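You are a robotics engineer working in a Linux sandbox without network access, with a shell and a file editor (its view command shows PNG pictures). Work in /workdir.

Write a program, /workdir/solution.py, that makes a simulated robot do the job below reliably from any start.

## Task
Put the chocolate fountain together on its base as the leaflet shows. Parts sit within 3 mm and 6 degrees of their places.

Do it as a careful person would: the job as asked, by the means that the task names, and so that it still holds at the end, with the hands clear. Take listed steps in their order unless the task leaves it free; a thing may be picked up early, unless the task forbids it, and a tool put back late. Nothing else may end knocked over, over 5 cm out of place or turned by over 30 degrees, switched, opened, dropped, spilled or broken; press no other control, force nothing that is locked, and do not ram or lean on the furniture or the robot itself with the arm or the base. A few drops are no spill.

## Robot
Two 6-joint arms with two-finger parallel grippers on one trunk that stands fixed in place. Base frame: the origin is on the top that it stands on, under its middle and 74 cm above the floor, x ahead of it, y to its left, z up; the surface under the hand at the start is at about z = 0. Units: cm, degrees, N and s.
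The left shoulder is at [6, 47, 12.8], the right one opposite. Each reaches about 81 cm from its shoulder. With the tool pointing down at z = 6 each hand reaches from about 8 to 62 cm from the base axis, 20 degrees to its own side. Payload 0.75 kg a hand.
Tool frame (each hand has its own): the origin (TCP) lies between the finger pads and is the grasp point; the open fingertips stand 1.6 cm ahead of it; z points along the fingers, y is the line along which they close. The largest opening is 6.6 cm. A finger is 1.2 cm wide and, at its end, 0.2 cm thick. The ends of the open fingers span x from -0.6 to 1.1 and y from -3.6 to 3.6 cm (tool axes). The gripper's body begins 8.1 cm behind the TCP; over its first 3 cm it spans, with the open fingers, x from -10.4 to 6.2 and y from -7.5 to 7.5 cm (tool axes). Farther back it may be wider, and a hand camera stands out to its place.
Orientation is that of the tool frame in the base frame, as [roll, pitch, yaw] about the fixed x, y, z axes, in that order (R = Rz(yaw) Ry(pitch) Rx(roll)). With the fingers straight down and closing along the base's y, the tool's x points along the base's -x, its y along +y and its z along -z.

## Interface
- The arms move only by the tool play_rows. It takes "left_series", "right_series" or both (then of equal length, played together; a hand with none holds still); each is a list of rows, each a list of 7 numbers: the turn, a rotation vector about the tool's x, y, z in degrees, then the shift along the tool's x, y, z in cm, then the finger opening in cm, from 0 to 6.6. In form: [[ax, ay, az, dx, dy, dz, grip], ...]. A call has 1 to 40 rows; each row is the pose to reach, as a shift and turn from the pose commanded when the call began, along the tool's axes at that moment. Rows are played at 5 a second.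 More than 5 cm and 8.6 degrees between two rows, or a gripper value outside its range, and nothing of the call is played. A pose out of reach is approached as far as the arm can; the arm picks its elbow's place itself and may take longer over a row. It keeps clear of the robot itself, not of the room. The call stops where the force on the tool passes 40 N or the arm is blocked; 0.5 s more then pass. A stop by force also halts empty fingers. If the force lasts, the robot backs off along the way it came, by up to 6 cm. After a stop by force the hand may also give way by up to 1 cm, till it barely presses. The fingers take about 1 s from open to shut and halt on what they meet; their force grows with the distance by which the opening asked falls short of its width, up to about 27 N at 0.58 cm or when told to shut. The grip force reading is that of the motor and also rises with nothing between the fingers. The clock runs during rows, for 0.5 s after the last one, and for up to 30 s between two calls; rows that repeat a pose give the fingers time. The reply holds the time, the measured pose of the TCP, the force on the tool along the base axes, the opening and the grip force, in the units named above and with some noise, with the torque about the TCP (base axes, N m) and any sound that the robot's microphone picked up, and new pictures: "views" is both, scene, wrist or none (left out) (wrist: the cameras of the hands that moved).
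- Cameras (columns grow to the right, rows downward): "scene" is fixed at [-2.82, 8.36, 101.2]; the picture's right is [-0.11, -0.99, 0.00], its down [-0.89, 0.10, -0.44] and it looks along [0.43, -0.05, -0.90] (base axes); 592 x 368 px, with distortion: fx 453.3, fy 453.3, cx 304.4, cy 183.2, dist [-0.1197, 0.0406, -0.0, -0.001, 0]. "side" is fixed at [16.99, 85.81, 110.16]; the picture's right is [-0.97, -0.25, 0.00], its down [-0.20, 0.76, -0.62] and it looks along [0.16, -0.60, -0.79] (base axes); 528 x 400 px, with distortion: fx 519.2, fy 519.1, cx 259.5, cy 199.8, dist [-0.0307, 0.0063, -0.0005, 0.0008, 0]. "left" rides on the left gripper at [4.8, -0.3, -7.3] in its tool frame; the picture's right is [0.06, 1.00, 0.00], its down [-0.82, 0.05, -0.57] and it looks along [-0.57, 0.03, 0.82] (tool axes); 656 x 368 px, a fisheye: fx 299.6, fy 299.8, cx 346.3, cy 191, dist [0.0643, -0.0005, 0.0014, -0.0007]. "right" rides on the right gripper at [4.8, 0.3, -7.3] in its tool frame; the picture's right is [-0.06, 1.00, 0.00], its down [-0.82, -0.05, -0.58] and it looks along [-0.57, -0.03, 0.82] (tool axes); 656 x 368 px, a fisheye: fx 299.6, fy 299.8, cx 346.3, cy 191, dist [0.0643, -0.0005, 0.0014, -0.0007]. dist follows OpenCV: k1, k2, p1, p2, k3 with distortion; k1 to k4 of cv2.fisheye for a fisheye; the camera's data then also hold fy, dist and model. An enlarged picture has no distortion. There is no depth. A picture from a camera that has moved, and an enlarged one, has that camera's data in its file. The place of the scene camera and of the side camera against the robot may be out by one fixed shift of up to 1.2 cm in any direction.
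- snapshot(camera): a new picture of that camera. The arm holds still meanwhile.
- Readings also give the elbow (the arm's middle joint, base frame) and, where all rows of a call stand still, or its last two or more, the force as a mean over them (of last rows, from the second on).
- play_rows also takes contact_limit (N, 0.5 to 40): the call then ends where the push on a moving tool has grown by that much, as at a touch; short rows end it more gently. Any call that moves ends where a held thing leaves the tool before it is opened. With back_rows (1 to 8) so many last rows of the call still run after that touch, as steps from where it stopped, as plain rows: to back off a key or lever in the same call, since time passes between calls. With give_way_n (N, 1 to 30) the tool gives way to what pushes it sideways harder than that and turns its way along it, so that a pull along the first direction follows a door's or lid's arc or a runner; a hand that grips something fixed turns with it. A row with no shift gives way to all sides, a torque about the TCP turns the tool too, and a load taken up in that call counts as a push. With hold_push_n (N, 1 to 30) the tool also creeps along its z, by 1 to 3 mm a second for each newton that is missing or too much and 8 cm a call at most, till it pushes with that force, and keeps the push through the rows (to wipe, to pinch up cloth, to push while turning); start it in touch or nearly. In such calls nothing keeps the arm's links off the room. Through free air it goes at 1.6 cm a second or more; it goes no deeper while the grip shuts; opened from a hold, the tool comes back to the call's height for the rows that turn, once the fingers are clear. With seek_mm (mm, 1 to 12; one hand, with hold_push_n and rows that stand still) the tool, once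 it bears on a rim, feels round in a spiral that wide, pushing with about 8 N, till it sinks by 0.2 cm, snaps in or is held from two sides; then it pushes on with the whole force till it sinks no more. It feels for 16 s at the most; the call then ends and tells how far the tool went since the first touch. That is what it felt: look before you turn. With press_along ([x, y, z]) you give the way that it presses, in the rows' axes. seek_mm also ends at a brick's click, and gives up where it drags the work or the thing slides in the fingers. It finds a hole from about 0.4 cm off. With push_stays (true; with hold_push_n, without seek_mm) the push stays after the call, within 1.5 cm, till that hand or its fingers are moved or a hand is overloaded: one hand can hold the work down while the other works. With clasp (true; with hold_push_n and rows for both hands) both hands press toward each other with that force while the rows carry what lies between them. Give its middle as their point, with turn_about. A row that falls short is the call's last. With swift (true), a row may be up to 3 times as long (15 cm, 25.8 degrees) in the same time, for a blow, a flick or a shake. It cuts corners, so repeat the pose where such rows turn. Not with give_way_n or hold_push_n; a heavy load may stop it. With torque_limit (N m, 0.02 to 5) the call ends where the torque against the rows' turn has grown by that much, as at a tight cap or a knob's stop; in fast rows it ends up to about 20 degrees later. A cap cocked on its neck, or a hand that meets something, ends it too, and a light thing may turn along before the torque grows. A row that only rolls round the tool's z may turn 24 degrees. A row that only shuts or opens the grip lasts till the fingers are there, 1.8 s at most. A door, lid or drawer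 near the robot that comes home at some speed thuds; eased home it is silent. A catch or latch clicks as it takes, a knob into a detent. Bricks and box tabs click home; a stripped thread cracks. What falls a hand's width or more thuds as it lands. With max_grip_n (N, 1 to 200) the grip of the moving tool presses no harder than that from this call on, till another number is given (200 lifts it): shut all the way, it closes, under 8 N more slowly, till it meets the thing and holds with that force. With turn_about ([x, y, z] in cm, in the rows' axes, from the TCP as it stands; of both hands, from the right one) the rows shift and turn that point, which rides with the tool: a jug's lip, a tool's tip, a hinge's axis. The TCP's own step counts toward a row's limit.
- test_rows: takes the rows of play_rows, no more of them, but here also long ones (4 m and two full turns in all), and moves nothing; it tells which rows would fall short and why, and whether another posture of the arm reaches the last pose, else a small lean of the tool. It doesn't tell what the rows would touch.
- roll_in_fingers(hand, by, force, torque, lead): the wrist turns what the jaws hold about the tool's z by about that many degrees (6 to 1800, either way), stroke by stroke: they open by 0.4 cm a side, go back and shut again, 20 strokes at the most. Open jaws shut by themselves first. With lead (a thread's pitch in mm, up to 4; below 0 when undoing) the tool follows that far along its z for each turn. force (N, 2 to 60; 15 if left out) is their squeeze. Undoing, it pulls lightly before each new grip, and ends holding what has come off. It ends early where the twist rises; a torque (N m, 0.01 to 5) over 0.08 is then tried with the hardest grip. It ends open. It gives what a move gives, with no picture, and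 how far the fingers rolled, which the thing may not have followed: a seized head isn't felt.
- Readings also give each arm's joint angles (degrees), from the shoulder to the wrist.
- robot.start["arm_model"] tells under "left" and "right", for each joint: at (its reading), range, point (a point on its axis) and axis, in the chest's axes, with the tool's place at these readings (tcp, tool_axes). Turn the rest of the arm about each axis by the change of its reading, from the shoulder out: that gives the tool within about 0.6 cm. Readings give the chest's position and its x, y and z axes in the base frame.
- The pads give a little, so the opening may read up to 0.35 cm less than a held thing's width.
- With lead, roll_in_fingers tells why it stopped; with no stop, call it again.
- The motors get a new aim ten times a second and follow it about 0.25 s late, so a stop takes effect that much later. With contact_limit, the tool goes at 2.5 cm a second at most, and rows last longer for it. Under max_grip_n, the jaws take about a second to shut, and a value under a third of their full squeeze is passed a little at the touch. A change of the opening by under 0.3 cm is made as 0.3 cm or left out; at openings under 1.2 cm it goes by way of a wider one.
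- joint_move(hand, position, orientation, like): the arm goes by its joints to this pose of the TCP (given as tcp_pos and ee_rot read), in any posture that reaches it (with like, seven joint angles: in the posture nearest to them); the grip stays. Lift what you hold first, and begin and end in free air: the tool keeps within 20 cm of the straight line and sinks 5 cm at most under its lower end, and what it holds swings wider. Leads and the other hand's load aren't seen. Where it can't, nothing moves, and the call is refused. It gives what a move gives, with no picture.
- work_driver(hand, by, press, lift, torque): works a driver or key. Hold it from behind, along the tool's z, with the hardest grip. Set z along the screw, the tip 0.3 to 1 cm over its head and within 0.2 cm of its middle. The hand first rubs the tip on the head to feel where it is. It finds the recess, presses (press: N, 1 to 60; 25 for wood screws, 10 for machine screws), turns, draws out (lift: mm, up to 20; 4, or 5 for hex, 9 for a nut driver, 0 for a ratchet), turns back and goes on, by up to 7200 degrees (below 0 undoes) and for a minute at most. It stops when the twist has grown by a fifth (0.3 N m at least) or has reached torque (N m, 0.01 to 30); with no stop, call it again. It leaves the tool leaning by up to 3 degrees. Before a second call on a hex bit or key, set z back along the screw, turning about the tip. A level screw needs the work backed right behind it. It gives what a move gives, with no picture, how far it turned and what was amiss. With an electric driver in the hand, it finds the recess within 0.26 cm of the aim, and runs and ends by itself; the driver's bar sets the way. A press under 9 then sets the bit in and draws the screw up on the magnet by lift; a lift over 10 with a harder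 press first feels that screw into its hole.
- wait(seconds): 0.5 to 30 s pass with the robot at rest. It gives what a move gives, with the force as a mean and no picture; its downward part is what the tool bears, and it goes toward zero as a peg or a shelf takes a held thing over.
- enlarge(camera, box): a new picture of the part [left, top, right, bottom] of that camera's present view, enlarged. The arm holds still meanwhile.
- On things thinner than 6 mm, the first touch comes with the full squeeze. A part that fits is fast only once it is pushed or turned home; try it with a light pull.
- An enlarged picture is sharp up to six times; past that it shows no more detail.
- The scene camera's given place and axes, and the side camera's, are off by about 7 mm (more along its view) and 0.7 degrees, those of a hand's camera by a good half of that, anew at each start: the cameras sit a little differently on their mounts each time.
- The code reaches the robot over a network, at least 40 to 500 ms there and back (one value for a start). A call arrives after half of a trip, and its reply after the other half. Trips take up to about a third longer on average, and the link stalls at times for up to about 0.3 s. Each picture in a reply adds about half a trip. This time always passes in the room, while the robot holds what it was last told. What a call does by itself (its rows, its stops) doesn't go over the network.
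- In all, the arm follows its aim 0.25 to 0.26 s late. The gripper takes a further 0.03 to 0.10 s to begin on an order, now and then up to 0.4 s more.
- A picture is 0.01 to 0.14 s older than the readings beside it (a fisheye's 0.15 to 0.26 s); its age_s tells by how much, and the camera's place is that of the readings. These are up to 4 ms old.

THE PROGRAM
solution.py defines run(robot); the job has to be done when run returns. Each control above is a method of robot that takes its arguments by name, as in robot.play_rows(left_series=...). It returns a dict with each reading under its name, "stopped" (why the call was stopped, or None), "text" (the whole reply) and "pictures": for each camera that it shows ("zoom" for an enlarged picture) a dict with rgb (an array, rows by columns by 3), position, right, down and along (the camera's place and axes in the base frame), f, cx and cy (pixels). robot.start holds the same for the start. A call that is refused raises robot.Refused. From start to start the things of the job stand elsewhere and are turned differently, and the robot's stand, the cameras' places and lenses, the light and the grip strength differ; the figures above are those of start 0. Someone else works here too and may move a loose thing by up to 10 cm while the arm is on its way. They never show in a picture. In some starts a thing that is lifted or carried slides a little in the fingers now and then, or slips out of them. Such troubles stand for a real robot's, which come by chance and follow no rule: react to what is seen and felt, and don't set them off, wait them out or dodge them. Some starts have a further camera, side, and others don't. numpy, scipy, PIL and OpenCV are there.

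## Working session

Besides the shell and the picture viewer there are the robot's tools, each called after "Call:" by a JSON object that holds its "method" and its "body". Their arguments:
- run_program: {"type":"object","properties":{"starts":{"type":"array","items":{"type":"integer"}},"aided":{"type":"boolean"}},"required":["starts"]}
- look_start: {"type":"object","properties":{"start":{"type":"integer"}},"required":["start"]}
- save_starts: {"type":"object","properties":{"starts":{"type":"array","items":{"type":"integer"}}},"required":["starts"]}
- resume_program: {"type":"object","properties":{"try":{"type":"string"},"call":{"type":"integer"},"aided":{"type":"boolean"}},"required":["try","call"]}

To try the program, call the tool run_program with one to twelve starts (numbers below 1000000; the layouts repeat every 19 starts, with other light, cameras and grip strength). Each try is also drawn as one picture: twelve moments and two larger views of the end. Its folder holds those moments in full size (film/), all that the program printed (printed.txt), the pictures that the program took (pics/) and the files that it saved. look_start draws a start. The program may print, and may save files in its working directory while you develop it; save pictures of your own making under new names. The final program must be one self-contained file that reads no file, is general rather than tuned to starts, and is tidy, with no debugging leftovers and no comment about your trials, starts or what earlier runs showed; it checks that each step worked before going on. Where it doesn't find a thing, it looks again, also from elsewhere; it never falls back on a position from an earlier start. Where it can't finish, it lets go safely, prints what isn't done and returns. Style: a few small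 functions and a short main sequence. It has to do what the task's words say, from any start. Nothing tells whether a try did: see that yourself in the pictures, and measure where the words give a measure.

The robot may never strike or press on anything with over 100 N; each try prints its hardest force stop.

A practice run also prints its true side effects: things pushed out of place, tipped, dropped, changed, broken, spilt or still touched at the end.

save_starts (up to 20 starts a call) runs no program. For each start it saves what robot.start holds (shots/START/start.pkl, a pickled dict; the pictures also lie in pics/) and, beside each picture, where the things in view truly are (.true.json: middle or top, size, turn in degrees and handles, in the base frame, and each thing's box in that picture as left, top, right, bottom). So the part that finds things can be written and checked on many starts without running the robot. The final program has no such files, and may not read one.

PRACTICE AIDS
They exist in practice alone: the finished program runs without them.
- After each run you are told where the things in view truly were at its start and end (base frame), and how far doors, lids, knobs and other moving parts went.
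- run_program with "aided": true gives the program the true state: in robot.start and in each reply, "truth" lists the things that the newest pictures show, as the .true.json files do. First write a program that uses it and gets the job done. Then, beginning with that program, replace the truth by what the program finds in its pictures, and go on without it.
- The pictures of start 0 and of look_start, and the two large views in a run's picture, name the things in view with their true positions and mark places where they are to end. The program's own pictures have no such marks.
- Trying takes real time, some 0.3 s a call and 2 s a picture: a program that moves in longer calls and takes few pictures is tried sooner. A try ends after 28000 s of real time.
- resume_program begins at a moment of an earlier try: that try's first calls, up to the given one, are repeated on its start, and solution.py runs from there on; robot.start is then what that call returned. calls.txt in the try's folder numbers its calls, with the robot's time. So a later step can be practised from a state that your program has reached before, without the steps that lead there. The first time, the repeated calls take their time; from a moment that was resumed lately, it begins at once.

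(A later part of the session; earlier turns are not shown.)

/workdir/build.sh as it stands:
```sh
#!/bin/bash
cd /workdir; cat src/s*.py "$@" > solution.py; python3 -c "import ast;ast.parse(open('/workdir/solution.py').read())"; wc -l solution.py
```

```bash
cd /workdir && cat src/s4_paths.py src/s5_search.py
```

```text
# ---------------------------------------------------------------- ways through the room

BOARD = 1.0  # the height of the parts board's top


def other(hand):
    return HANDS[hand == "left"]


def held(rig, hand):
    return [name for name, parent in rig.parent.items() if parent == hand]


def fountain(rig):
    return [name for name, parent in rig.parent.items() if "base" in (name, parent)]


def backed(T, distance):
    return T @ pose(-UP * distance)


def hand_balls(opening):
    """Balls (x, y, z, radius) that fill a hand, in the tool frame."""
    on_finger = HAND_BALLS[:, 2:3] > -7
    return HAND_BALLS + on_finger * np.sign(HAND_BALLS) * [0, (opening - OPEN) / 2, 0, 0]


class Room:
    """What an arm has to keep clear of: the table, the counter behind it, the things and the other arm."""

    def __init__(self, rig, hand, but=(), opening=None, others=None):
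        self.arm, self.balls = rig.arms[hand], hand_balls(opening or rig.gap(hand))
        for name in set(held(rig, hand)) - set(but):
            corners = apply(np.linalg.inv(rig.where(hand)) @ rig.where(name), SHAPES[name].corners)
            self.balls = np.r_[self.balls, np.c_[corners, np.zeros(len(corners))]]
        things = [name for name, parent in rig.parent.items() if parent != hand and name not in but]
        self.drums = [(np.linalg.inv(rig.where(n)), *SHAPES[n].corners.max(0)[[0, 2]]) for n in things]
        self.drums.append((np.eye(4), 7.0, 100.0))
        self.counter = rig.counter
        others = [rig.where(other(hand))] if others is None else others
        self.others = self.filled(rig.arms[other(hand)], HAND_BALLS, others)

    @staticmethod
    def filled(arm, balls, poses):
        return np.vstack([np.zeros((0, 4))] + [np.r_[np.c_[apply(T, balls[:, :3]), balls[:, 3]], arm.forearm(T)] for T in poses])

    def crowding(self, poses, margin=2.5):
        """How near the arm comes to anything at these poses: 0 if clear by the margin, over 1 if it touches."""
        points, sizes = np.split(self.filled(self.arm, self.balls, poses), [3], 1)
        gaps = [points[:, 2] - BOARD + 0.7 * margin, self.counter - points[:, 0] + 0.5 * np.maximum(points[:, 2] - 17, 0)]
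        for back, radius, height in self.drums:
            x, y, z = apply(back, points).T
            outside = np.array([np.hypot(x, y) - radius, np.maximum(z - height, -z)])
            gaps.append(np.linalg.norm(np.maximum(outside, 0), axis=0) + np.minimum(outside.max(0), 0))
        gaps.append((cdist(points, self.others[:, :3]) - self.others[:, 3] - margin).min(1, initial=99))
        return np.sum(np.maximum(1 - (np.array(gaps) - sizes.T).min(1) / margin, 0) ** 2)


def raised(arm, T, height):
    """T lifted to this height, and drawn in as far as the arm needs to reach that."""
    if height <= T[2, 3]:
        return T
    T = shifted(T, UP * (height - T[2, 3]))
    way = arm.posture(T)[0]
    return shifted(T, -unit(way * [1, 1, 0]) * 1.2 * max(np.linalg.norm(way) - 57.5, 0))


def travel(rig, hand, goal, speed=3.0):
    """Go to a pose by the lowest way that is clear."""
    room, arm, start = Room(rig, hand), rig.arms[hand], rig.where(hand)

    def legs(route):
        return [(a, b) for a, b in zip([start, *route], route) if abs(offset(b, a)).max() > 0.3]

    def cost(route):
        poses = [T for a, b in legs(route) for T in along(a, b, 1 + int(abs(offset(b, a)).max() / 3))] or [goal]
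        detour = sum(np.linalg.norm(offset(b, a)[:3]) for a, b in legs(route)) + max(T[2, 3] for T in poses)
        return 4 * room.crowding(poses, 3.0) + max(map(arm.strain, poses)) + 0.005 * detour

    routes = [[raised(arm, start, low), raised(arm, goal, high), goal] for low in range(0, 43, 3) for high in {0, low}]
    for _, stop in legs(min(routes, key=cost)):
        rig.move(hand, stop, speed)


def park(rig, hand):
    """Take a hand out of the way and out of the cameras' view."""
    side = np.sign(rig.arms[hand].shoulder[1])
    goal = pose(rig.arms[hand].shoulder + [20, 10 * side, 15], turn(UP * 27 * side) @ leaning(0))
    if abs(offset(goal, rig.where(hand))).max() > 5:
        travel(rig, hand, goal, 3.8)


def watch(rig, hand, focus, bearing, lean=28, distance=27, others=None):
    """Bring a hand's camera to a free view of the focus, looking along the bearing if it can."""
    room, solids = Room(rig, hand, others=others), list(rig.solids(but=(*HANDS, *fountain(rig))).values())
    eye = apply(rig.mounts[hand], rig.robot.start["pictures"][hand]["position"])

    def viewpoint(change):
        axes = turn(UP * (bearing + change[0])) @ leaning(lean + change[1])
        return pose(focus - axes @ (eye + (distance + change[2]) * (turn([0, -24, 0]) @ UP)), axes)

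    def cost(change):
        T = viewpoint(change)
        blocked = hidden(focus + rings([(2.5, -1), (2.5, 1)], 4), apply(T, eye), solids).mean()
        return 4 * room.crowding([T], 4.0) + 2 * rig.arms[hand].strain(T) + 3 * blocked + np.abs(change) @ [0.008, 0.02, 0.04]

    travel(rig, hand, viewpoint(min(product(range(-180, 180, 15), (-10, 0, 10), (0, 4, 8, 13)), key=cost)), 3.8)


# ---------------------------------------------------------------- finding things

SPOTS = np.array(list(product((12, 32, 52), range(-50, 51, 20), [0.0])))  # the middles of the table's patches
# From the most to the least striking thing: the tilts at which it can rest, the usual one first.
TILTS = {"base": (0,), "large": (0, 180), "medium": (0, 180), "small": (0, 180), "tube": (0, 180, 6, 93),
         "crown": (0, 180, 18, 70), "auger": (0, 90), "guide": (0, 180, 28, 90)}


def resting(name, tilts):
    """Poses in which a thing rests on the board, with its middle over the origin."""
    poses = []
    for tilt in tilts:
        for yaw in range(0, 360, 360 if tilt % 180 == 0 else 45 if tilt < 45 else 15):
            axes = turn(UP * yaw) @ turn([0, tilt, 0])
            corners = SHAPES[name].corners @ axes.T
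            poses.append(pose(UP * BOARD - [*corners.mean(0)[:2], corners[:, 2].min()], axes))
    return poses


def rest_doubt(name, T):
    """How far from a resting pose a thing may be: it can stand on the board's edge or beside it."""
    if name == "base":
        return doubt([1, 1, 0.1], [0.2, 0.2, 0.01])
    radius, _, height = SHAPES[name].corners.max(0)
    tilt, middle = min(20 / radius, 50 / height), T[:3, :3] @ UP * height / 2
    return doubt([1, 1, 0.5], tilt, middle) + doubt(0, [0, 0, 60 * (name == "auger")], axes=T[:3, :3])


def vacant(rig, name, T):
    """Whether a thing at T would be clear of the things that are known."""
    middle = apply(T, SHAPES[name].corners.mean(0))
    for shape, S in rig.solids(but=HANDS).values():
        x, y, z = apply(np.linalg.inv(S), middle)
        if np.hypot(x, y) < shape.corners[:, 0].max() + 0.5 and -1 < z < shape.corners[:, 2].max() + 8:
            return False
    return True


def best_match(rig, name, camera, views, poses, slack):
    """The fit and the resting pose that match best in any view; each view is a spot and its picture."""
    shape, frame, found = SHAPES[name], rig.frame(camera), []
    others = [(shape, frame @ S) for shape, S in rig.solids().values()]
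    for spot, picture in views:
        count = int(np.ceil(8 * slack / np.linalg.norm(spot - picture["position"])))
        cells = np.array(list(product(*[(np.arange(count) * 2 + 1) / count - 1] * 2, [0]))) * slack + spot
        trials = [frame @ shifted(T, cell) for T in poses for cell in cells]
        grid = max(slack / 30, 0.12)
        found += [(*peak, picture) for peak in peaks(picture, shape, trials, frame[:3, :2].T, slack / count, grid)]
    found = [f for f in sorted(found, key=lambda f: -f[0])[:200] if vacant(rig, name, np.linalg.inv(frame) @ f[1])]
    fits = [(fit(picture, shape, T, T, rest_doubt(name, T), others), np.linalg.inv(frame) @ T) for _, T, picture in found[:12]]
    return max(fits, key=lambda f: evidence(f[0]), default=(Fit(None, None, 0, 0), None))


def find(rig, name, camera, views):
    """Seek a thing in the views, then make sure of it and of how it rests in a closer picture."""
    for tilts in dict.fromkeys([TILTS[name][:2], TILTS[name]]):
        found, T = best_match(rig, name, camera, views, resting(name, tilts), 10.5)
        if found.score < 0.4:
            continue
        corners = apply(np.linalg.inv(rig.frame(camera)) @ found.T, SHAPES[name].corners)
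        spot, picture = corners.mean(0) * [1, 1, 0], rig.picture(camera, corners, 2.5)
        found, T = best_match(rig, name, camera, [(spot, picture)], resting(name, TILTS[name]), 2.5)
        if found.score > 0.52:
            rig.put(name, None, T, rest_doubt(name, T))
            if rig.see(camera, picture, name):
                return True
            rig.forget(name)
    return False


def search(rig, near):
    """Seek the missing things with the fixed cameras, then patch by patch with the hands' cameras."""
    spots = sorted(SPOTS, key=lambda spot: np.linalg.norm(spot - near))
    rounds = [(camera, spots) for camera in rig.fixed] + [(HANDS[int(spot[1] < 0)], [spot]) for spot in spots]
    for camera, patches in rounds:
        missing = [name for name in TILTS if name not in rig.parent]
        if not missing:
            return
        if camera in HANDS:
            watch(rig, camera, patches[0], heading(patches[0] - rig.arms[camera].shoulder), 0, 38)
        views = [(spot, rig.picture(camera, spot + rings([(14, 0), (14, 10)], 4, np.pi / 4), 3)) for spot in patches]
        for name in missing:
            find(rig, name, camera, [view for view in views if view[1]])
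```

```bash
cd /workdir && cat src/s6_job.py
```

```text
# ---------------------------------------------------------------- picking up

def grasp(name, bearing, lean):
    """The tool's pose on a part, in the part's frame."""
    axes = turn(UP * bearing) @ leaning(lean)
    return pose(UP * PARTS[name].hold - axes @ PAD, axes)


def opening(name):
    return min(PARTS[name].width + 2.2, OPEN)


def gripped(rig, hand, name):
    return -0.45 < rig.gap(hand) - PARTS[name].width < 0.15


def turns(name):
    """The angles about its axis at which a part fits."""
    return range(0, 360, 90 if name == "auger" else 15)


def placing_cost(rig, room, hand, name, hold):
    poses = [rig.where(PARTS[name].onto) @ pose(UP * height) @ hold for height in (PARTS[name].over, PARTS[name].seat)]
    return sum(map(rig.arms[hand].strain, poses)) + 2 * room.crowding([*poses, backed(poses[1], 7)])


def on_axis(rig, name):
    """A part's pose on the thing that it goes onto."""
    return np.linalg.inv(rig.where(PARTS[name].onto)) @ rig.where(name)


def threaded(rig, name):
    x, y, z = on_axis(rig, name)[:3, 3]
    return bool(np.hypot(x, y) < 1.0 and z < PARTS[name].over - 1)


def seated(rig, name):
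    T = on_axis(rig, name)
    return threaded(rig, name) and abs(T[2, 3] - PARTS[name].seat) < 0.3 and between(T[:3, 2], UP) < 6


def plan_grasp(rig, name):
    """The hand, and its pose on the part, with which picking up and placing are easiest."""
    part, T, plans = PARTS[name], rig.where(name), []
    for hand in HANDS:
        picking = Room(rig, hand, [name] + fountain(rig) * threaded(rig, name), opening(name), others=[])
        placing, now = Room(rig, hand, [name, *fountain(rig)], others=[]), rig.where(hand)
        for lean in range(part.leans[0], part.leans[1] + 1, 5):
            ends = {b: placing_cost(rig, placing, hand, name, grasp(name, b, lean)) for b in range(0, 360, 15)}
            for bearing in ends:
                G = T @ grasp(name, bearing, lean)
                poses = [G, backed(G, 5), backed(G, 10), shifted(G, UP * 8)]
                cost = sum(map(rig.arms[hand].strain, poses)) / 2 + 3 * picking.crowding(poses) + 0.01 * lean
                cost += min(ends[(bearing + a) % 360] for a in turns(name)) + 0.002 * between(G[:3, 1], now[:3, 1])
                plans.append((cost, hand, grasp(name, bearing, lean)))
    cost, hand, hold = min(plans, key=lambda plan: plan[0])
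    if cost > 7:
        raise Trouble("no hand can get at it")
    return hand, hold


def confirm(rig, hand, name):
    """Look at a part with a hand's camera, a second time more widely."""
    if not rig.look(hand, [name]):
        rig.loosen(name, 4 * rig.jolt(name))
        if not rig.look(hand, [name]):
            raise Trouble("it is not where it should be")


def pick(rig, name):
    """Take a part and lift it a little."""
    for _ in range(2):
        hand, hold = plan_grasp(rig, name)
        park(rig, other(hand))
        rig.grip[hand] = opening(name)
        travel(rig, hand, backed(rig.where(name) @ hold, 10))
        confirm(rig, hand, name)
    rig.move(hand, backed(rig.where(name) @ hold, 4), speed=1.5)
    confirm(rig, hand, name)
    rig.move(hand, backed(rig.where(name) @ hold, 1), speed=1.0)
    rig.settle(hand, rig.where(name) @ hold, near=0.1)
    rig.home = rig.where(name)
    rig.set_grip(hand, 0.0)
    if not gripped(rig, hand, name):
        raise Trouble("the fingers did not close on it properly")
    rig.put(name, hand, rig.home, np.zeros((6, 6)))
    rig.loosen(name, 0.06 * rig.jolt(name))
    if not threaded(rig, name):
        rig.move(hand, shifted(rig.where(hand), UP * 3), speed=0.6, relax=True)
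    confirm(rig, hand, name)


def lower(rig, hand, goal, done, step):
    """Go down in steps, each to goal(step), till done() or till something bears the load; tells whether done."""
    behind = 0.0
    while not done():
        before = rig.where(hand)[2, 3]
        rig.move(hand, goal(step), speed=step)
        behind = max(0.9 * behind + step - (before - rig.where(hand)[2, 3]), 0.0)
        if behind > 0.45 + 0.6 * step:
            return False
    return True


def release(rig, hand, name, parent):
    rig.move(hand, rig.where(hand), relax=True)
    rig.put(name, parent, rig.where(name), doubt(0.2, 2.0))
    rig.set_grip(hand, opening(name))
    rig.move(hand, backed(rig.where(hand), 9), speed=1.5)


# ---------------------------------------------------------------- putting on

class Placing:
    """A held part on its way down the fountain's axis."""

    def __init__(self, rig, name):
        hand = rig.holder(name)
        self.rig, self.hand, self.name, self.part = rig, hand, name, PARTS[name]
        room, onto = Room(rig, hand, fountain(rig) + [name], others=[]), rig.where(self.part.onto)

        def cost(angle):
            hold = spun(angle) @ self.hold()
            swing = between((onto @ hold)[:3, 1], rig.where(hand)[:3, 1])
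            return placing_cost(rig, room, hand, name, hold) + swing * (0.05 if threaded(rig, name) else 0.001)

        self.angle = min(turns(name), key=cost)
        if cost(self.angle) > 6:
            raise Trouble("it can't be put on as it is held")

    def hold(self):
        return np.linalg.inv(self.rig.where(self.name)) @ self.rig.where(self.hand)

    def height(self):
        return on_axis(self.rig, self.name)[2, 3]

    def goal(self, height):
        """The tool's pose that has the part on the axis at this height."""
        return self.rig.where(self.part.onto) @ pose(UP * height) @ spun(self.angle) @ self.hold()

    def look(self):
        """Look with both hands' cameras; tells how far that changed the belief about the part's foot."""
        rig, before = self.rig, on_axis(self.rig, self.name)
        rig.loosen(self.name, 0.01 * rig.jolt(self.name))
        points = apply(rig.where(self.name), rings([(max(SHAPES[self.name].corners[:, 0].max(), 3.0), z) for z in (-2, 4)]))
        names = list(dict.fromkeys([self.name, self.part.onto, "base"]))
        seen = rig.look(other(self.hand), names, points) + rig.look(self.hand, names, points)
        if self.name not in seen:
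            confirm(rig, self.hand, self.name)
        if not set(seen) - {self.name}:
            check_base(rig, other(self.hand))
        return np.linalg.norm(offset(on_axis(rig, self.name), before)[:3])

    def line_up(self, height):
        for _ in range(3):
            self.rig.settle(self.hand, self.goal(height), near=0.12, tries=3)
            if self.look() < 0.12:
                break

    def lower(self, height, step=0.3):
        return lower(self.rig, self.hand, lambda down: self.goal(self.height() - down), lambda: self.height() < height, step)

    def feel(self):
        """Let the part feel its way past the edge that it bears on."""
        self.rig.move(self.hand, self.rig.where(self.hand), relax=True)
        down = -self.rig.where(self.hand)[2, :3]
        self.rig.play(self.hand, np.zeros((2, 6)), hold_push_n=5, seek_mm=4, press_along=down.tolist())

    def pass_gate(self, gate):
        for _ in range(3):
            if self.height() < gate - 0.4:
                return
            self.lower(gate + 1.5, step=0.7)
            if self.height() > gate - 0.2:
                self.line_up(gate + 0.6)
            if not self.lower(gate - 0.5):
                self.feel()
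            self.look()
        if self.height() > gate - 0.4:
            raise Trouble("it does not go on")

    def seat(self):
        for _ in range(3):
            self.lower(self.part.seat + 0.8, step=0.6)
            self.lower(self.part.seat - 1)
            self.look()
            if self.height() < self.part.seat + 0.25:
                return
            self.feel()
        raise Trouble("it does not go home")


def check_base(rig, *cameras):
    """Make sure where the base stands, since it may have been moved."""
    if not any(rig.look(camera, ["base"]) for camera in (*cameras, *rig.fixed)):
        rig.loosen("base", doubt([5, 5, 0], 0))
        any(rig.look(camera, ["base"]) for camera in rig.fixed)
        raise Trouble("the base is not where it was")


def place(rig, name):
    """Put a held part on the fountain, with the other hand's camera watching."""
    part, hand, placing = PARTS[name], rig.holder(name), Placing(rig, name)
    top, bottom = placing.goal(part.over), placing.goal(part.seat)
    focus = apply(rig.where(part.onto), UP * ((part.gates[0] + part.gates[-1]) / 2 + 0.5))
    watch(rig, other(hand), focus, heading(-top[:3, 2]), others=[top, bottom, rig.where(hand)])
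    check_base(rig, other(hand))
    if not threaded(rig, name):
        travel(rig, hand, placing.goal(part.over), speed=2.0)
        rig.loosen(name, 0.06 * rig.jolt(name))
        placing.line_up(part.over)
    for gate in part.gates:
        placing.pass_gate(gate)
    placing.seat()
    release(rig, hand, name, "base")
    for camera in (other(hand), hand):
        rig.look(camera, [name, part.onto])


# ---------------------------------------------------------------- the job

def calibrate(rig):
    """Learn the arms' errors from views of the base, and how its square pin is turned."""
    rig.put("pin", "base", rig.where("base") @ pose(UP * 5), doubt(0.01, [0.1, 0.1, 26]))
    for hand in HANDS:
        focus = apply(rig.where("base"), UP * 6)
        for bearing, lean in ((35, 25), (-35, 25), (0, 12)):
            watch(rig, hand, focus, heading(focus - rig.arms[hand].shoulder) + bearing, lean)
            rig.look(hand, ["base"])
        rig.look(hand, ["base", "pin"], focus + rings([(2.5, -1), (2.5, 0.5)]))
        park(rig, hand)


def take_stock(rig, name):
    """With the hands out of the way, check where the loose things are, and seek those that are not there."""
    for hand in HANDS:
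        park(rig, hand)
    for thing in [thing for thing, parent in rig.parent.items() if parent is None]:
        rig.loosen(thing, 0.003 * rig.jolt(thing))
        if thing == "base":
            check_base(rig)
        elif not any(rig.look(camera, [thing]) for camera in rig.fixed):
            rig.forget(thing)
    search(rig, rig.home[:3, 3])
    if not {"base", name} <= set(rig.parent):
        raise Trouble("it can't be found")
    if "pin" not in rig.parent:
        rig.counter = rig.where("base")[0, 3] + 18
        calibrate(rig)


def withdraw(rig, name):
    """Take a held part off the fountain and back to above where it came from."""
    hand = rig.holder(name)
    if threaded(rig, name):
        rig.move(hand, shifted(rig.where(hand), UP * (PARTS[name].over - on_axis(rig, name)[2, 3])), 0.6, relax=True)
    travel(rig, hand, shifted(rig.home @ np.linalg.inv(rig.where(name)) @ rig.where(hand), UP * 3), speed=2.0)


def put_back(rig, name):
    """Set a held part down where it came from."""
    hand = rig.holder(name)
    home = rig.home @ np.linalg.inv(rig.where(name)) @ rig.where(hand)

    def height():
        return rig.where(hand)[2, 3] - home[2, 3]

    rig.settle(hand, shifted(home, UP * 2))
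    lower(rig, hand, lambda down: shifted(home, UP * (height() - down)), lambda: height() < -1.5, 0.3)
    release(rig, hand, name, None)


def recover(rig, name, keep):
    """After a trouble, keep the part if that is wanted and it is still held well, else leave the hands empty."""
    hand = rig.holder(name)
    with suppress(Trouble):
        if hand and rig.gap(hand) > 0.4:
            withdraw(rig, name)
            with suppress(Trouble):
                confirm(rig, hand, name)
                if keep and Placing(rig, name):
                    return
            put_back(rig, name)
    if rig.holder(name):
        rig.forget(name)
    for hand in HANDS:
        if rig.grip[hand] == 0:
            rig.set_grip(hand, opening(name))
            with suppress(Trouble):
                rig.move(hand, backed(rig.where(hand), 7), speed=1.5, relax=True)


def mount(rig, name):
    """Get one part onto its seat, starting over after a trouble; tells whether it is there."""
    for attempt in range(1, 10):
        try:
            if not rig.holder(name):
                take_stock(rig, name)
                pick(rig, name)
            place(rig, name)
            if seated(rig, name):
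                return True
            print(f"The {name} is not on its seat yet.")
        except Trouble as trouble:
            print(f"Trouble with the {name}: {trouble}.")
            recover(rig, name, keep=attempt % 3)
    return False


def run(robot):
    rig = Rig(robot)
    for hand in HANDS:
        rig.see(hand, dict(robot.start["pictures"][hand]), hand)
    left = list(PARTS)
    while left and mount(rig, left[0]):
        left.pop(0)
    for hand in HANDS:
        park(rig, hand)
    print("Not put on: " + ", ".join(left) if left else "The fountain is assembled.")
```

```bash
cd /workdir && ./build.sh dev/debug.py && cd dev && cat b3.py && cat debug.py && cat lg.py && (time python3 fake.py 0 5 9) 2>&1 | tail -20
```

```text
1290 solution.py
from lg import *
import time
g=Log('008_start0')
for n in (66,78,86,87,94,102,110):
    e=g.sees(n,n,'auger')[0]; p=g.pic(e['pic']); T=e['T']; s=np.kron(np.eye(2),T[:3,:3])@SCREW*.4; t0=time.time()
    sp=e['spread']+np.outer(s,s)+doubt([.5,.5,.7],[4,4,15],UP*8.5)
    a=recognise(p,SHAPES['auger'],T,e['spread'],g.others(e)); b=recognise(p,SHAPES['auger'],T,sp,g.others(e))
    print(n,e['camera'],'%.2f %.1f | %.2f %.1f'%(a.score,evidence(a),b.score,evidence(b)),offset(b.T,T).round(2),'%.1fs'%(time.time()-t0))


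# ================================================================ development log
import pickle as _pk, time as _tm, traceback as _tb, inspect as _in
_NAMES={'base':'chocolate fountain base','auger':'fountain auger','tube':'fountain tube','large':'large fountain tier','medium':'medium fountain tier','small':'small fountain tier','guide':'auger guide','crown':'fountain crown'}
_LOG=[]; _TRUTH={}; _RIG=[]; _N=[0]; _PICS=[]
def _stack():
    f=_in.currentframe().f_back; out=[]
    while f is not None:
        n=f.f_code.co_name
        if n=='run' and out: break
        if not n.startswith(('_','<')) and n not in('call','play'): out.append(n)
        f=f.f_back
    return '/'.join(out[::-1])
def _state(rig):
    return {n:rig.where(n) for n in list(rig.parent)+list(HANDS)}
_call=Rig.call
def _call2(self,name,**kw):
    if not _RIG: _RIG.append(self)
    if _N[0]>2500: raise RuntimeError('too many calls')
    r=_call(self,name,**kw); _N[0]+=1
    for t in r.get('truth') or []: _TRUTH[t['name']]=t
    e={k:v for k,v in self.now.items() if k not in('pictures','arm_model','truth')}
    e.update(kind='call',n=_N[0],call=name,args=kw,stack=_stack(),truth=r.get('truth'),state=_state(self),parent=dict(self.parent),cpu=_tm.process_time(),lead={h:v.copy() for h,v in self.lead.items()},x=self.x.copy())
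    for k,p in (r.get('pictures') or {}).items(): _keep(p); e['pic']=p['_id']
    _LOG.append(e); return r
Rig.call=_call2
def _keep(p):
    if '_id' not in p:
        p['_id']=len(_PICS); q={k:v for k,v in p.items() if isinstance(k,str) and k not in('rgb','gradients','half')}; q['jpg']=cv2.imencode('.jpg',p['rgb'][...,::-1],[1,97,cv2.IMWRITE_JPEG_SAMPLING_FACTOR,cv2.IMWRITE_JPEG_SAMPLING_FACTOR_444])[1]; _PICS.append(q)
_see=Rig.see; _locate=recognise; _LAST=[]; _DEPTH=[0]
def recognise(picture,shape,T,spread,others=()):
    _DEPTH[0]+=1; f=_locate(picture,shape,T,spread,others); _DEPTH[0]-=1
    if not _DEPTH[0]: _LAST.append((T,spread,tuple(f)))
    return f
def _see2(self,camera,picture,name,*a,**k):
    _keep(picture); fr=self.frame(camera); solids={n:fr@S for n,S in _state(self).items()}; del _LAST[:]
    lo=[]; self.loosen=lambda *a: (lo.append(1),Rig.loosen(self,*a))
    ok=_see(self,camera,picture,name,*a,**k); del self.loosen; u=_LAST[-1 if lo else 0]
    _LOG.append(dict(kind='see',n=_N[0],camera=camera,name=name,pic=picture['_id'],T=u[0],spread=u[1],fit=u[2],ok=ok,jolted=bool(lo),scores=[l[2][2] for l in _LAST],solids=solids,gaps={h:self.gap(h) for h in HANDS},stack=_stack(),state=_state(self),x=self.x.copy(),sd=np.sqrt(np.abs(np.diag(self.P)))))
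    return ok
Rig.see=_see2
_bm=best_match
def best_match(rig,name,camera,views,poses,*a,**k):
    f,T=_bm(rig,name,camera,views,poses,*a,**k)
    _LOG.append(dict(kind='match',n=_N[0],camera=camera,name=name,views=[(v[0],v[1]['_id']) for v in views],poses=len(poses),fit=tuple(f),T=T,frame=rig.frame(camera),state=_state(rig)))
    return f,T
_print=print
def print(*a):
    _LOG.append(dict(kind='say',n=_N[0],text=' '.join(map(str,a)))); _print(_N[0],*a)
_run=run
def run(robot):
    for t in robot.start.get('truth') or []: _TRUTH[t['name']]=t
    try: _run(robot)
    except Exception: print(_tb.format_exc()[-700:])
    finally:
        _pk.dump(dict(start={k:v for k,v in robot.start.items() if k!='pictures'},cams={c:{k:v for k,v in p.items() if k!='rgb'} for c,p in robot.start['pictures'].items()},log=_LOG,pics=_PICS,at=_RIG[0].at if _RIG else None),open('log.pkl','wb'))
        print('calls',_N[0],'pics',len(_PICS),'cpu',round(_tm.process_time()),'clock',_RIG[0].now['clock'] if _RIG else 0)
from v2 import *
class Log:
    def __init__(s,run):
        d=pickle.load(open(glob.glob('/workdir/runs/%s*/log.pkl'%run)[0] if not run.startswith('/') else run,'rb')); s.L=d['log']; s.P=d['pics']; s.at=d['at']; s.d=d
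    def pic(s,i):
        p=dict(s.P[i]); p['rgb']=cv2.imdecode(p.pop('jpg'),1)[...,::-1].copy(); return p
    def shape(s,e,n): return fingers(e['gaps'][n]) if n in HANDS else SHAPES[n]
    def others(s,e): return [(s.shape(e,n),T) for n,T in e['solids'].items() if n!=e['name']]
    def tru(s,n,name):
        for e in s.L:
            if e['kind']=='call' and e['n']==n and name in NAMES: return truth(e,name)
    def sees(s,a=0,b=9999,name=None): return [e for e in s.L if e['kind']=='see' and a<=e['n']<=b and name in(None,e['name'])]
    def over(s,n,size=400,pred=False,crop=None):
        es=s.sees(n,n); p=s.pic(es[0]['pic']); im=p['rgb'][...,::-1].copy()
        for e,c in zip(es,((0,0,255),(0,255,0),(255,0,255),(0,255,255))):
            for q in visible_edges(p,s.shape(e,e['name']),e['T'] if pred else e['fit'][0],s.others(e),9)[0]: cv2.circle(im,(int(q[0]*8),int(q[1]*8)),11,c,-1,cv2.LINE_AA,3)
        k=size/max(im.shape); return cv2.resize(im,None,fx=k,fy=k,interpolation=cv2.INTER_AREA)
    def line(s,e):
        f=lambda v,k=2:'['+' '.join('%.*f'%(k,x) for x in v)+']'
        if e['kind']=='see':
            T,inf,sc,cnt=e['fit']; o=offset(T,e['T']); t=s.tru(e['n'],e['name']); err=''
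            if t: S=e['state'][e['name']]; err='err'+f(apply(S,UP*t['size'][2]/2)-t['centre'])+' tilt %.1f/%d'%(between(S[:3,2],UP),t['tilt'])
            return '%3d  see %-5s %-6s %s %.2f n%-4d m%-3.0f d%s%s %s'%(e['n'],e['camera'],e['name'],('JOLT' if e.get('jolted') else 'ok ' if e['ok'] else 'NO ')+''.join('(%.2f)'%v for v in e.get('scores',[]) if v!=sc),sc,cnt,o@np.linalg.solve(e['spread'],o),f(o[:3]),f(o[3:],1),err)
        if e['kind']=='say': return '%3d >>> %s'%(e['n'],e['text'])
        if e['kind']=='match': return '%3d  match %-5s %-6s v%d p%d %.2f n%d %s'%(e['n'],e['camera'],e['name'],len(e['views']),e['poses'],e['fit'][2],e['fit'][3],'' if e['T'] is None else f(e['fit'][0][:3,3],1)+' tilt %.0f'%between(e['fit'][0][:3,2],UP))
        if e['call']!='play_rows': return None
        h=[k for k in e['args'] if k.endswith('series')][0][:-7]; rows=e['args'][h+'_series']; S=e['state']; x=''
        for n,p in e['parent'].items():
            if p==h and n in PARTS and PARTS[n].onto in S: R=np.linalg.inv(S[PARTS[n].onto])@S[n]; x='%s%s t%.1f'%(n[:3],f(R[:3,3]),between(R[:3,2],UP))
        cmd=S[h][:3,:3]@np.array(rows[-1][3:6])
        return '%3d %s %-22s r%-2d c%s p%s F%s g%.2f %s %s'%(e['n'],h[0].upper(),e['stack'][-22:],len(rows),f(cmd),f(S[h][:3,3]),f(e[h+'_wrist_force'],0),e[h+'_finger_gap'],x,(e['stopped'] or '')[:60])
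    def show(s,a,b,kind=None):
        for e in s.L:
            if a<=e['n']<=b and (kind is None or e['kind'] in kind):
                l=s.line(e)
                if l: print(l)
if __name__=='__main__':
    g=Log(sys.argv[1])
    if sys.argv[2]=='pic': mont([g.over(abs(int(n)),int(sys.argv[4]),int(n)<0) for n in sys.argv[5:]],'/workdir/view/%s.png'%sys.argv[3],max(1300//int(sys.argv[4]),1),1,labels=sys.argv[5:])
    else: g.show(int(sys.argv[2]),int(sys.argv[3]),(sys.argv[4:] or [None])[0])
0 408 cal dq14 lim25 elb59 j555 | aug L20 dq9 lim23 elb48 j563 | tub R60 dq12 lim19 elb48 j535 | lar L35 dq18 lim26 elb68 j539 | med R45 dq16 lim26 elb48 j536 | sma R50 dq11 lim26 elb55 j537 | gui L25 dq10 lim26 elb60 j543 | cro L25 dq11 lim19 elb36 j539
5 404 cal dq14 lim19 elb57 j555 | aug L20 dq9 lim24 elb50 j562 | tub L45 dq11 lim20 elb46 j538 | lar L35 dq19 lim26 elb71 j539 | med R45 dq16 lim26 elb47 j535 | sma R50 dq10 lim24 elb57 j533 | gui L40 dq8 lim25 elb59 j531 | cro L30 dq13 lim26 elb39 j542
9 412 cal dq13 lim26 elb68 j556 | aug L20 dq9 lim26 elb66 j562 | tub R55 dq7 lim26 elb54 j530 | lar L35 dq15 lim26 elb61 j530 | med R45 dq14 lim26 elb54 j534 | sma R45 dq10 lim26 elb54 j541 | gui L30 dq9 lim26 elb65 j536 | cro L30 dq10 lim26 elb40 j544
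15.921619415283203

real	0m47.719s
user	0m47.814s
sys	0m0.060s
```

Call:
{"method": "run_program", "body": {"starts": [0,1,3,4,5,6], "aided": true}}

```text
start 0: the program ran to its end; ended at 722 s after 560 calls; force stops 0; side effects: none; picture: runs/009_start0/film.png
truly, at the start (base frame, cm): chocolate fountain base middle [37.4, 8.8, 4.9], turned -88.0 degrees; fountain auger middle [41.7, 24.0, 8.9], turned -88.0 degrees; fountain tube middle [50.8, -4.0, 8.5], turned 89.0 degrees; large fountain tier middle [24.7, 28.8, 2.6], turned 11.0 degrees; medium fountain tier middle [30.6, -25.4, 2.6], turned -175.0 degrees; small fountain tier middle [49.5, -24.7, 2.6], turned 162.0 degrees; auger guide middle [46.7, 29.8, 1.9], turned -135.0 degrees; fountain crown middle [22.2, -3.2, 2.3], turned 143.0 degrees; blue parts board middle [36.4, 8.8, 1.2], turned -88.0 degrees; fountain leaflet middle [67.4, 20.9, 28.6], turned -97.0 degrees; waffle iron lid middle [72.0, -9.9, 24.2], turned to -0.0 degrees (shut 0.0, open 100.0); waffle iron middle [72.0, -11.6, 18.9], turned 180.0 degrees; waffle iron cord middle [68.0, -27.0, 16.9]; waffle iron plug middle [69.0, -32.3, 24.3], turned 180.0 degrees; waffle iron dial middle [77.8, -1.3, 18.9], turned to 0.0 degrees (shut 0.0, open 90.0)
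truly, at the end (base frame, cm): chocolate fountain base middle [37.4, 8.8, 4.9], turned -88.0 degrees; fountain auger middle [37.3, 8.8, 13.9], turned -179.0 degrees; fountain tube middle [37.4, 8.8, 13.5], turned 109.0 degrees; large fountain tier middle [37.4, 8.8, 11.7], turned 12.0 degrees; medium fountain tier middle [37.5, 8.8, 14.9], turned -115.0 degrees; small fountain tier middle [37.4, 8.9, 18.1], turned -95.0 degrees; auger guide middle [37.4, 8.8, 21.3], turned -180.0 degrees; fountain crown middle [37.4, 8.9, 21.4], turned 177.0 degrees
truly, parts that move: waffle iron lid turns from 0 (shut) to 100 (open) degrees: -0 at the start, -0 to -0 on the way, -0 at the end; waffle iron dial turns from 0 (shut) to 90 (open) degrees: 0 at the start, 0 to 0 on the way, 0 at the end; top baking drawer slides from 0 (shut) to 392 (open) mm: 0 at the start, 0 to 0 on the way, 0 at the end; second baking drawer slides from 0 (shut) to 392 (open) mm: 0 at the start, 0 to 0 on the way, 0 at the end
389 Trouble with the small: it slipped out of the fingers.
560 The fountain is assembled.
560 calls 560 pics 231 cpu 143 clock 722.5

start 1: the program ran to its end; ended at 1412 s after 756 calls; force stops 0; side effects: none; picture: runs/009_start1/film.png
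truly, at the start (base frame, cm): chocolate fountain base middle [31.1, 10.5, 4.9], turned 91.0 degrees; fountain auger middle [42.6, 23.9, 8.9], turned -90.0 degrees; fountain tube middle [45.8, 3.7, 8.5], turned -176.0 degrees; large fountain tier middle [40.5, 38.8, 2.6], turned 25.0 degrees; medium fountain tier middle [29.4, -25.4, 2.6], turned 79.0 degrees; small fountain tier middle [43.5, -17.1, 2.6], turned 90.0 degrees; auger guide middle [34.6, 26.5, 1.9], turned 21.0 degrees; fountain crown middle [26.9, -6.9, 2.8], turned -105.0 degrees; blue parts board middle [36.5, 8.9, 1.2], turned -90.0 degrees; fountain leaflet middle [67.3, 20.2, 28.6], turned -86.0 degrees; waffle iron lid middle [72.0, -9.9, 24.2], turned to -0.0 degrees (shut 0.0, open 100.0); waffle iron middle [72.0, -11.6, 18.9], turned 180.0 degrees; waffle iron cord middle [68.0, -27.0, 16.9]; waffle iron plug middle [69.0, -32.3, 24.3], turned 180.0 degrees
truly, at the end (base frame, cm): chocolate fountain base middle [31.1, 10.4, 4.9], turned 91.0 degrees; fountain auger middle [31.1, 10.5, 13.9], turned -89.0 degrees; fountain tube middle [31.2, 10.5, 13.5], turned 167.0 degrees; large fountain tier middle [31.2, 10.4, 11.7], turned -7.0 degrees; medium fountain tier middle [31.2, 10.4, 14.9], turned 117.0 degrees; small fountain tier middle [31.2, 10.4, 18.1], turned 158.0 degrees; auger guide middle [31.2, 10.4, 21.3], turned 15.0 degrees; fountain crown middle [26.9, -6.9, 2.8], turned -105.0 degrees
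truly, parts that move: waffle iron lid turns from 0 (shut) to 100 (open) degrees: -0 at the start, -0 to -0 on the way, -0 at the end; top baking drawer slides from 0 (shut) to 392 (open) mm: 0 at the start, 0 to 0 on the way, 0 at the end; waffle iron dial turns from 0 (shut) to 90 (open) degrees: 0 at the start, 0 to 0 on the way, 0 at the end
330 Trouble with the medium: it slipped out of the fingers.
553 The guide is not on its seat yet.
580 The guide is not on its seat yet.
603 The guide is not on its seat yet.
630 The guide is not on its seat yet.
653 The guide is not on its seat yet.
677 The guide is not on its seat yet.
704 The guide is not on its seat yet.
727 The guide is not on its seat yet.
754 The guide is not on its seat yet.
756 Not put on: guide, crown
756 calls 756 pics 326 cpu 193 clock 1411.8

start 3: the program ran to its end; ended at 813 s after 521 calls; force stops 0; side effects: none; picture: runs/009_start3/film.png
truly, at the start (base frame, cm): chocolate fountain base middle [37.4, 6.4, 4.9], turned -91.0 degrees; fountain auger middle [42.5, 21.4, 8.9], turned -91.0 degrees; fountain tube middle [50.6, 21.5, 8.4], turned 172.0 degrees; large fountain tier middle [30.0, 43.1, 2.6], turned -110.0 degrees; medium fountain tier middle [29.5, -30.0, 2.6], turned 65.0 degrees; small fountain tier middle [43.1, -31.2, 2.6], turned 69.0 degrees; auger guide middle [32.4, 23.9, 1.9], turned -177.0 degrees; fountain crown middle [30.7, -8.5, 2.8], turned -91.0 degrees; blue parts board middle [36.4, 6.4, 1.2], turned -91.0 degrees; fountain leaflet middle [65.8, 22.3, 28.6], turned -83.0 degrees; waffle iron lid middle [72.0, -9.9, 24.2], turned to -0.0 degrees (shut 0.0, open 100.0)
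truly, at the end (base frame, cm): chocolate fountain base middle [37.4, 6.4, 4.9], turned -91.0 degrees; fountain auger middle [37.4, 6.4, 13.9], turned 180.0 degrees; fountain tube middle [37.4, 6.4, 13.5], turned 115.0 degrees; large fountain tier middle [37.5, 6.4, 11.7], turned -156.0 degrees; medium fountain tier middle [37.4, 6.4, 14.9], turned 123.0 degrees; small fountain tier middle [37.4, 6.4, 18.1], turned 144.0 degrees; auger guide middle [37.4, 6.4, 21.3], turned 152.0 degrees; fountain crown middle [37.4, 6.5, 21.4], turned -44.0 degrees
truly, parts that move: waffle iron lid turns from 0 (shut) to 100 (open) degrees: -0 at the start, -0 to -0 on the way, -0 at the end; waffle iron dial turns from 0 (shut) to 90 (open) degrees: 0 at the start, 0 to 0 on the way, 0 at the end; top baking drawer slides from 0 (shut) to 392 (open) mm: 0 at the start, 0 to 0 on the way, 0 at the end; second baking drawer slides from 0 (shut) to 392 (open) mm: 0 at the start, 0 to 0 on the way, 0 at the end
521 The fountain is assembled.
521 calls 521 pics 218 cpu 151 clock 813.1

start 4: the program ran to its end; ended at 1045 s after 713 calls; force stops 0; side effects: none; picture: runs/009_start4/film.png
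truly, at the start (base frame, cm): chocolate fountain base middle [36.6, 4.5, 4.9], turned -93.0 degrees; fountain auger middle [42.4, 19.2, 8.9], turned -93.0 degrees; fountain tube middle [41.6, -16.1, 8.5], turned 156.0 degrees; large fountain tier middle [22.5, 25.6, 2.4], turned -16.0 degrees; medium fountain tier middle [28.7, -23.1, 2.6], turned -93.0 degrees; small fountain tier middle [41.4, -28.9, 2.6], turned 143.0 degrees; auger guide middle [36.5, 22.3, 1.9], turned -177.0 degrees; fountain crown middle [26.0, -10.5, 2.8], turned 108.0 degrees; blue parts board middle [35.6, 4.6, 1.2], turned -93.0 degrees; waffle iron lid middle [72.0, -14.9, 24.2], turned to -0.0 degrees (shut 0.0, open 100.0); fountain leaflet middle [66.8, 16.4, 28.6], turned -98.0 degrees; waffle iron middle [72.0, -16.6, 18.9], turned 180.0 degrees; waffle iron cord middle [68.0, -32.0, 16.9]; waffle iron plug middle [69.0, -37.3, 24.3], turned 180.0 degrees; soups book middle [59.7, -31.4, -4.2], turned 0.0 degrees
truly, at the end (base frame, cm): chocolate fountain base middle [36.7, 4.5, 4.9], turned -93.0 degrees; fountain auger middle [36.7, 4.5, 13.9], turned 178.0 degrees; fountain tube middle [36.6, 4.5, 13.5], turned -177.0 degrees; large fountain tier middle [36.7, 4.5, 11.7], turned -19.0 degrees; medium fountain tier middle [36.6, 4.6, 14.9], turned -47.0 degrees; small fountain tier middle [36.7, 4.6, 18.1], turned -143.0 degrees; auger guide middle [36.6, 4.6, 21.3], turned 142.0 degrees; fountain crown middle [36.6, 4.6, 21.4], turned 139.0 degrees
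truly, parts that move: waffle iron lid turns from 0 (shut) to 100 (open) degrees: -0 at the start, -0 to -0 on the way, -0 at the end; waffle iron dial turns from 0 (shut) to 90 (open) degrees: 0 at the start, 0 to 0 on the way, 0 at the end; top baking drawer slides from 0 (shut) to 392 (open) mm: 0 at the start, 0 to 0 on the way, 0 at the end
511 The crown is not on its seat yet.
533 The crown is not on its seat yet.
557 The crown is not on its seat yet.
582 The crown is not on its seat yet.
606 The crown is not on its seat yet.
633 The crown is not on its seat yet.
659 The crown is not on its seat yet.
686 The crown is not on its seat yet.
711 The crown is not on its seat yet.
713 Not put on: crown
713 calls 713 pics 284 cpu 203 clock 1045.2

start 5: the program ran to its end; ended at 731 s after 520 calls; force stops 0; side effects: none; picture: runs/009_start5/film.png
truly, at the start (base frame, cm): chocolate fountain base middle [37.5, 9.0, 4.9], turned -90.0 degrees; fountain auger middle [42.5, 24.0, 8.9], turned -90.0 degrees; fountain tube middle [41.3, -9.3, 8.5], turned 39.0 degrees; large fountain tier middle [23.2, 27.2, 2.5], turned 97.0 degrees; medium fountain tier middle [29.5, -21.5, 2.6], turned -47.0 degrees; small fountain tier middle [47.2, -20.6, 2.6], turned 97.0 degrees; auger guide middle [50.9, 26.1, 1.1], turned -66.0 degrees; fountain crown middle [29.1, -9.7, 2.8], turned -175.0 degrees; blue parts board middle [36.5, 9.0, 1.2], turned -90.0 degrees; fountain leaflet middle [64.5, 22.0, 28.6], turned -95.0 degrees; waffle iron lid middle [72.0, -9.8, 24.2], turned to -0.0 degrees (shut 0.0, open 100.0)
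truly, at the end (base frame, cm): chocolate fountain base middle [37.5, 9.0, 4.9], turned -90.0 degrees; fountain auger middle [37.5, 9.0, 13.9], turned -91.0 degrees; fountain tube middle [37.5, 9.0, 13.5], turned 52.0 degrees; large fountain tier middle [37.6, 8.9, 11.7], turned 95.0 degrees; medium fountain tier middle [37.6, 8.9, 14.9], turned -1.0 degrees; small fountain tier middle [37.6, 9.0, 18.1], turned 173.0 degrees; auger guide middle [37.5, 9.0, 21.3], turned -70.0 degrees; fountain crown middle [37.6, 8.9, 21.4], turned -174.0 degrees
truly, parts that move: waffle iron lid turns from 0 (shut) to 100 (open) degrees: -0 at the start, -0 to -0 on the way, -0 at the end; top baking drawer slides from 0 (shut) to 392 (open) mm: 0 at the start, 0 to 0 on the way, 0 at the end; waffle iron dial turns from 0 (shut) to 90 (open) degrees: 0 at the start, 0 to 0 on the way, 0 at the end; second baking drawer slides from 0 (shut) to 392 (open) mm: 0 at the start, 0 to 0 on the way, 0 at the end
520 The fountain is assembled.
520 calls 520 pics 196 cpu 139 clock 730.8

start 6: the program ran to its end; ended at 676 s after 495 calls; force stops 0; side effects: none; picture: runs/009_start6/film.png
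truly, at the start (base frame, cm): chocolate fountain base middle [34.6, 6.1, 4.9], turned -17.0 degrees; fountain auger middle [37.5, 24.0, 8.9], turned -90.0 degrees; fountain tube middle [35.5, -10.9, 8.5], turned 69.0 degrees; large fountain tier middle [26.3, 39.8, 2.6], turned -147.0 degrees; medium fountain tier middle [23.6, -17.9, 2.6], turned 17.0 degrees; small fountain tier middle [40.1, -23.5, 2.6], turned 45.0 degrees; auger guide middle [41.9, 29.8, 1.9], turned -143.0 degrees; fountain crown middle [17.1, -1.5, 2.3], turned 144.0 degrees; blue parts board middle [31.5, 9.0, 1.2], turned -90.0 degrees; fountain leaflet middle [61.0, 19.3, 28.6], turned -86.0 degrees; waffle iron lid middle [67.0, -9.9, 24.2], turned to -0.0 degrees (shut 0.0, open 100.0); waffle iron middle [67.0, -11.6, 18.9], turned 180.0 degrees; waffle iron cord middle [63.0, -27.0, 16.9]; waffle iron plug middle [64.0, -32.3, 24.3], turned 180.0 degrees
truly, at the end (base frame, cm): chocolate fountain base middle [34.6, 6.1, 4.9], turned -17.0 degrees; fountain auger middle [34.6, 6.1, 13.9], turned -107.0 degrees; fountain tube middle [34.7, 6.1, 13.5], turned 84.0 degrees; large fountain tier middle [34.7, 6.1, 11.7], turned -175.0 degrees; medium fountain tier middle [34.7, 6.1, 14.9], turned 58.0 degrees; small fountain tier middle [34.7, 6.1, 18.1], turned 105.0 degrees; auger guide middle [34.6, 6.1, 21.3], turned 177.0 degrees; fountain crown middle [34.6, 6.1, 21.4], turned 159.0 degrees
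truly, parts that move: waffle iron lid turns from 0 (shut) to 100 (open) degrees: -0 at the start, -0 to -0 on the way, -0 at the end; top baking drawer slides from 0 (shut) to 392 (open) mm: 0 at the start, 0 to 0 on the way, 0 at the end; second baking drawer slides from 0 (shut) to 392 (open) mm: 0 at the start, 0 to 0 on the way, 0 at the end
495 The fountain is assembled.
495 calls 495 pics 195 cpu 137 clock 676.4
```

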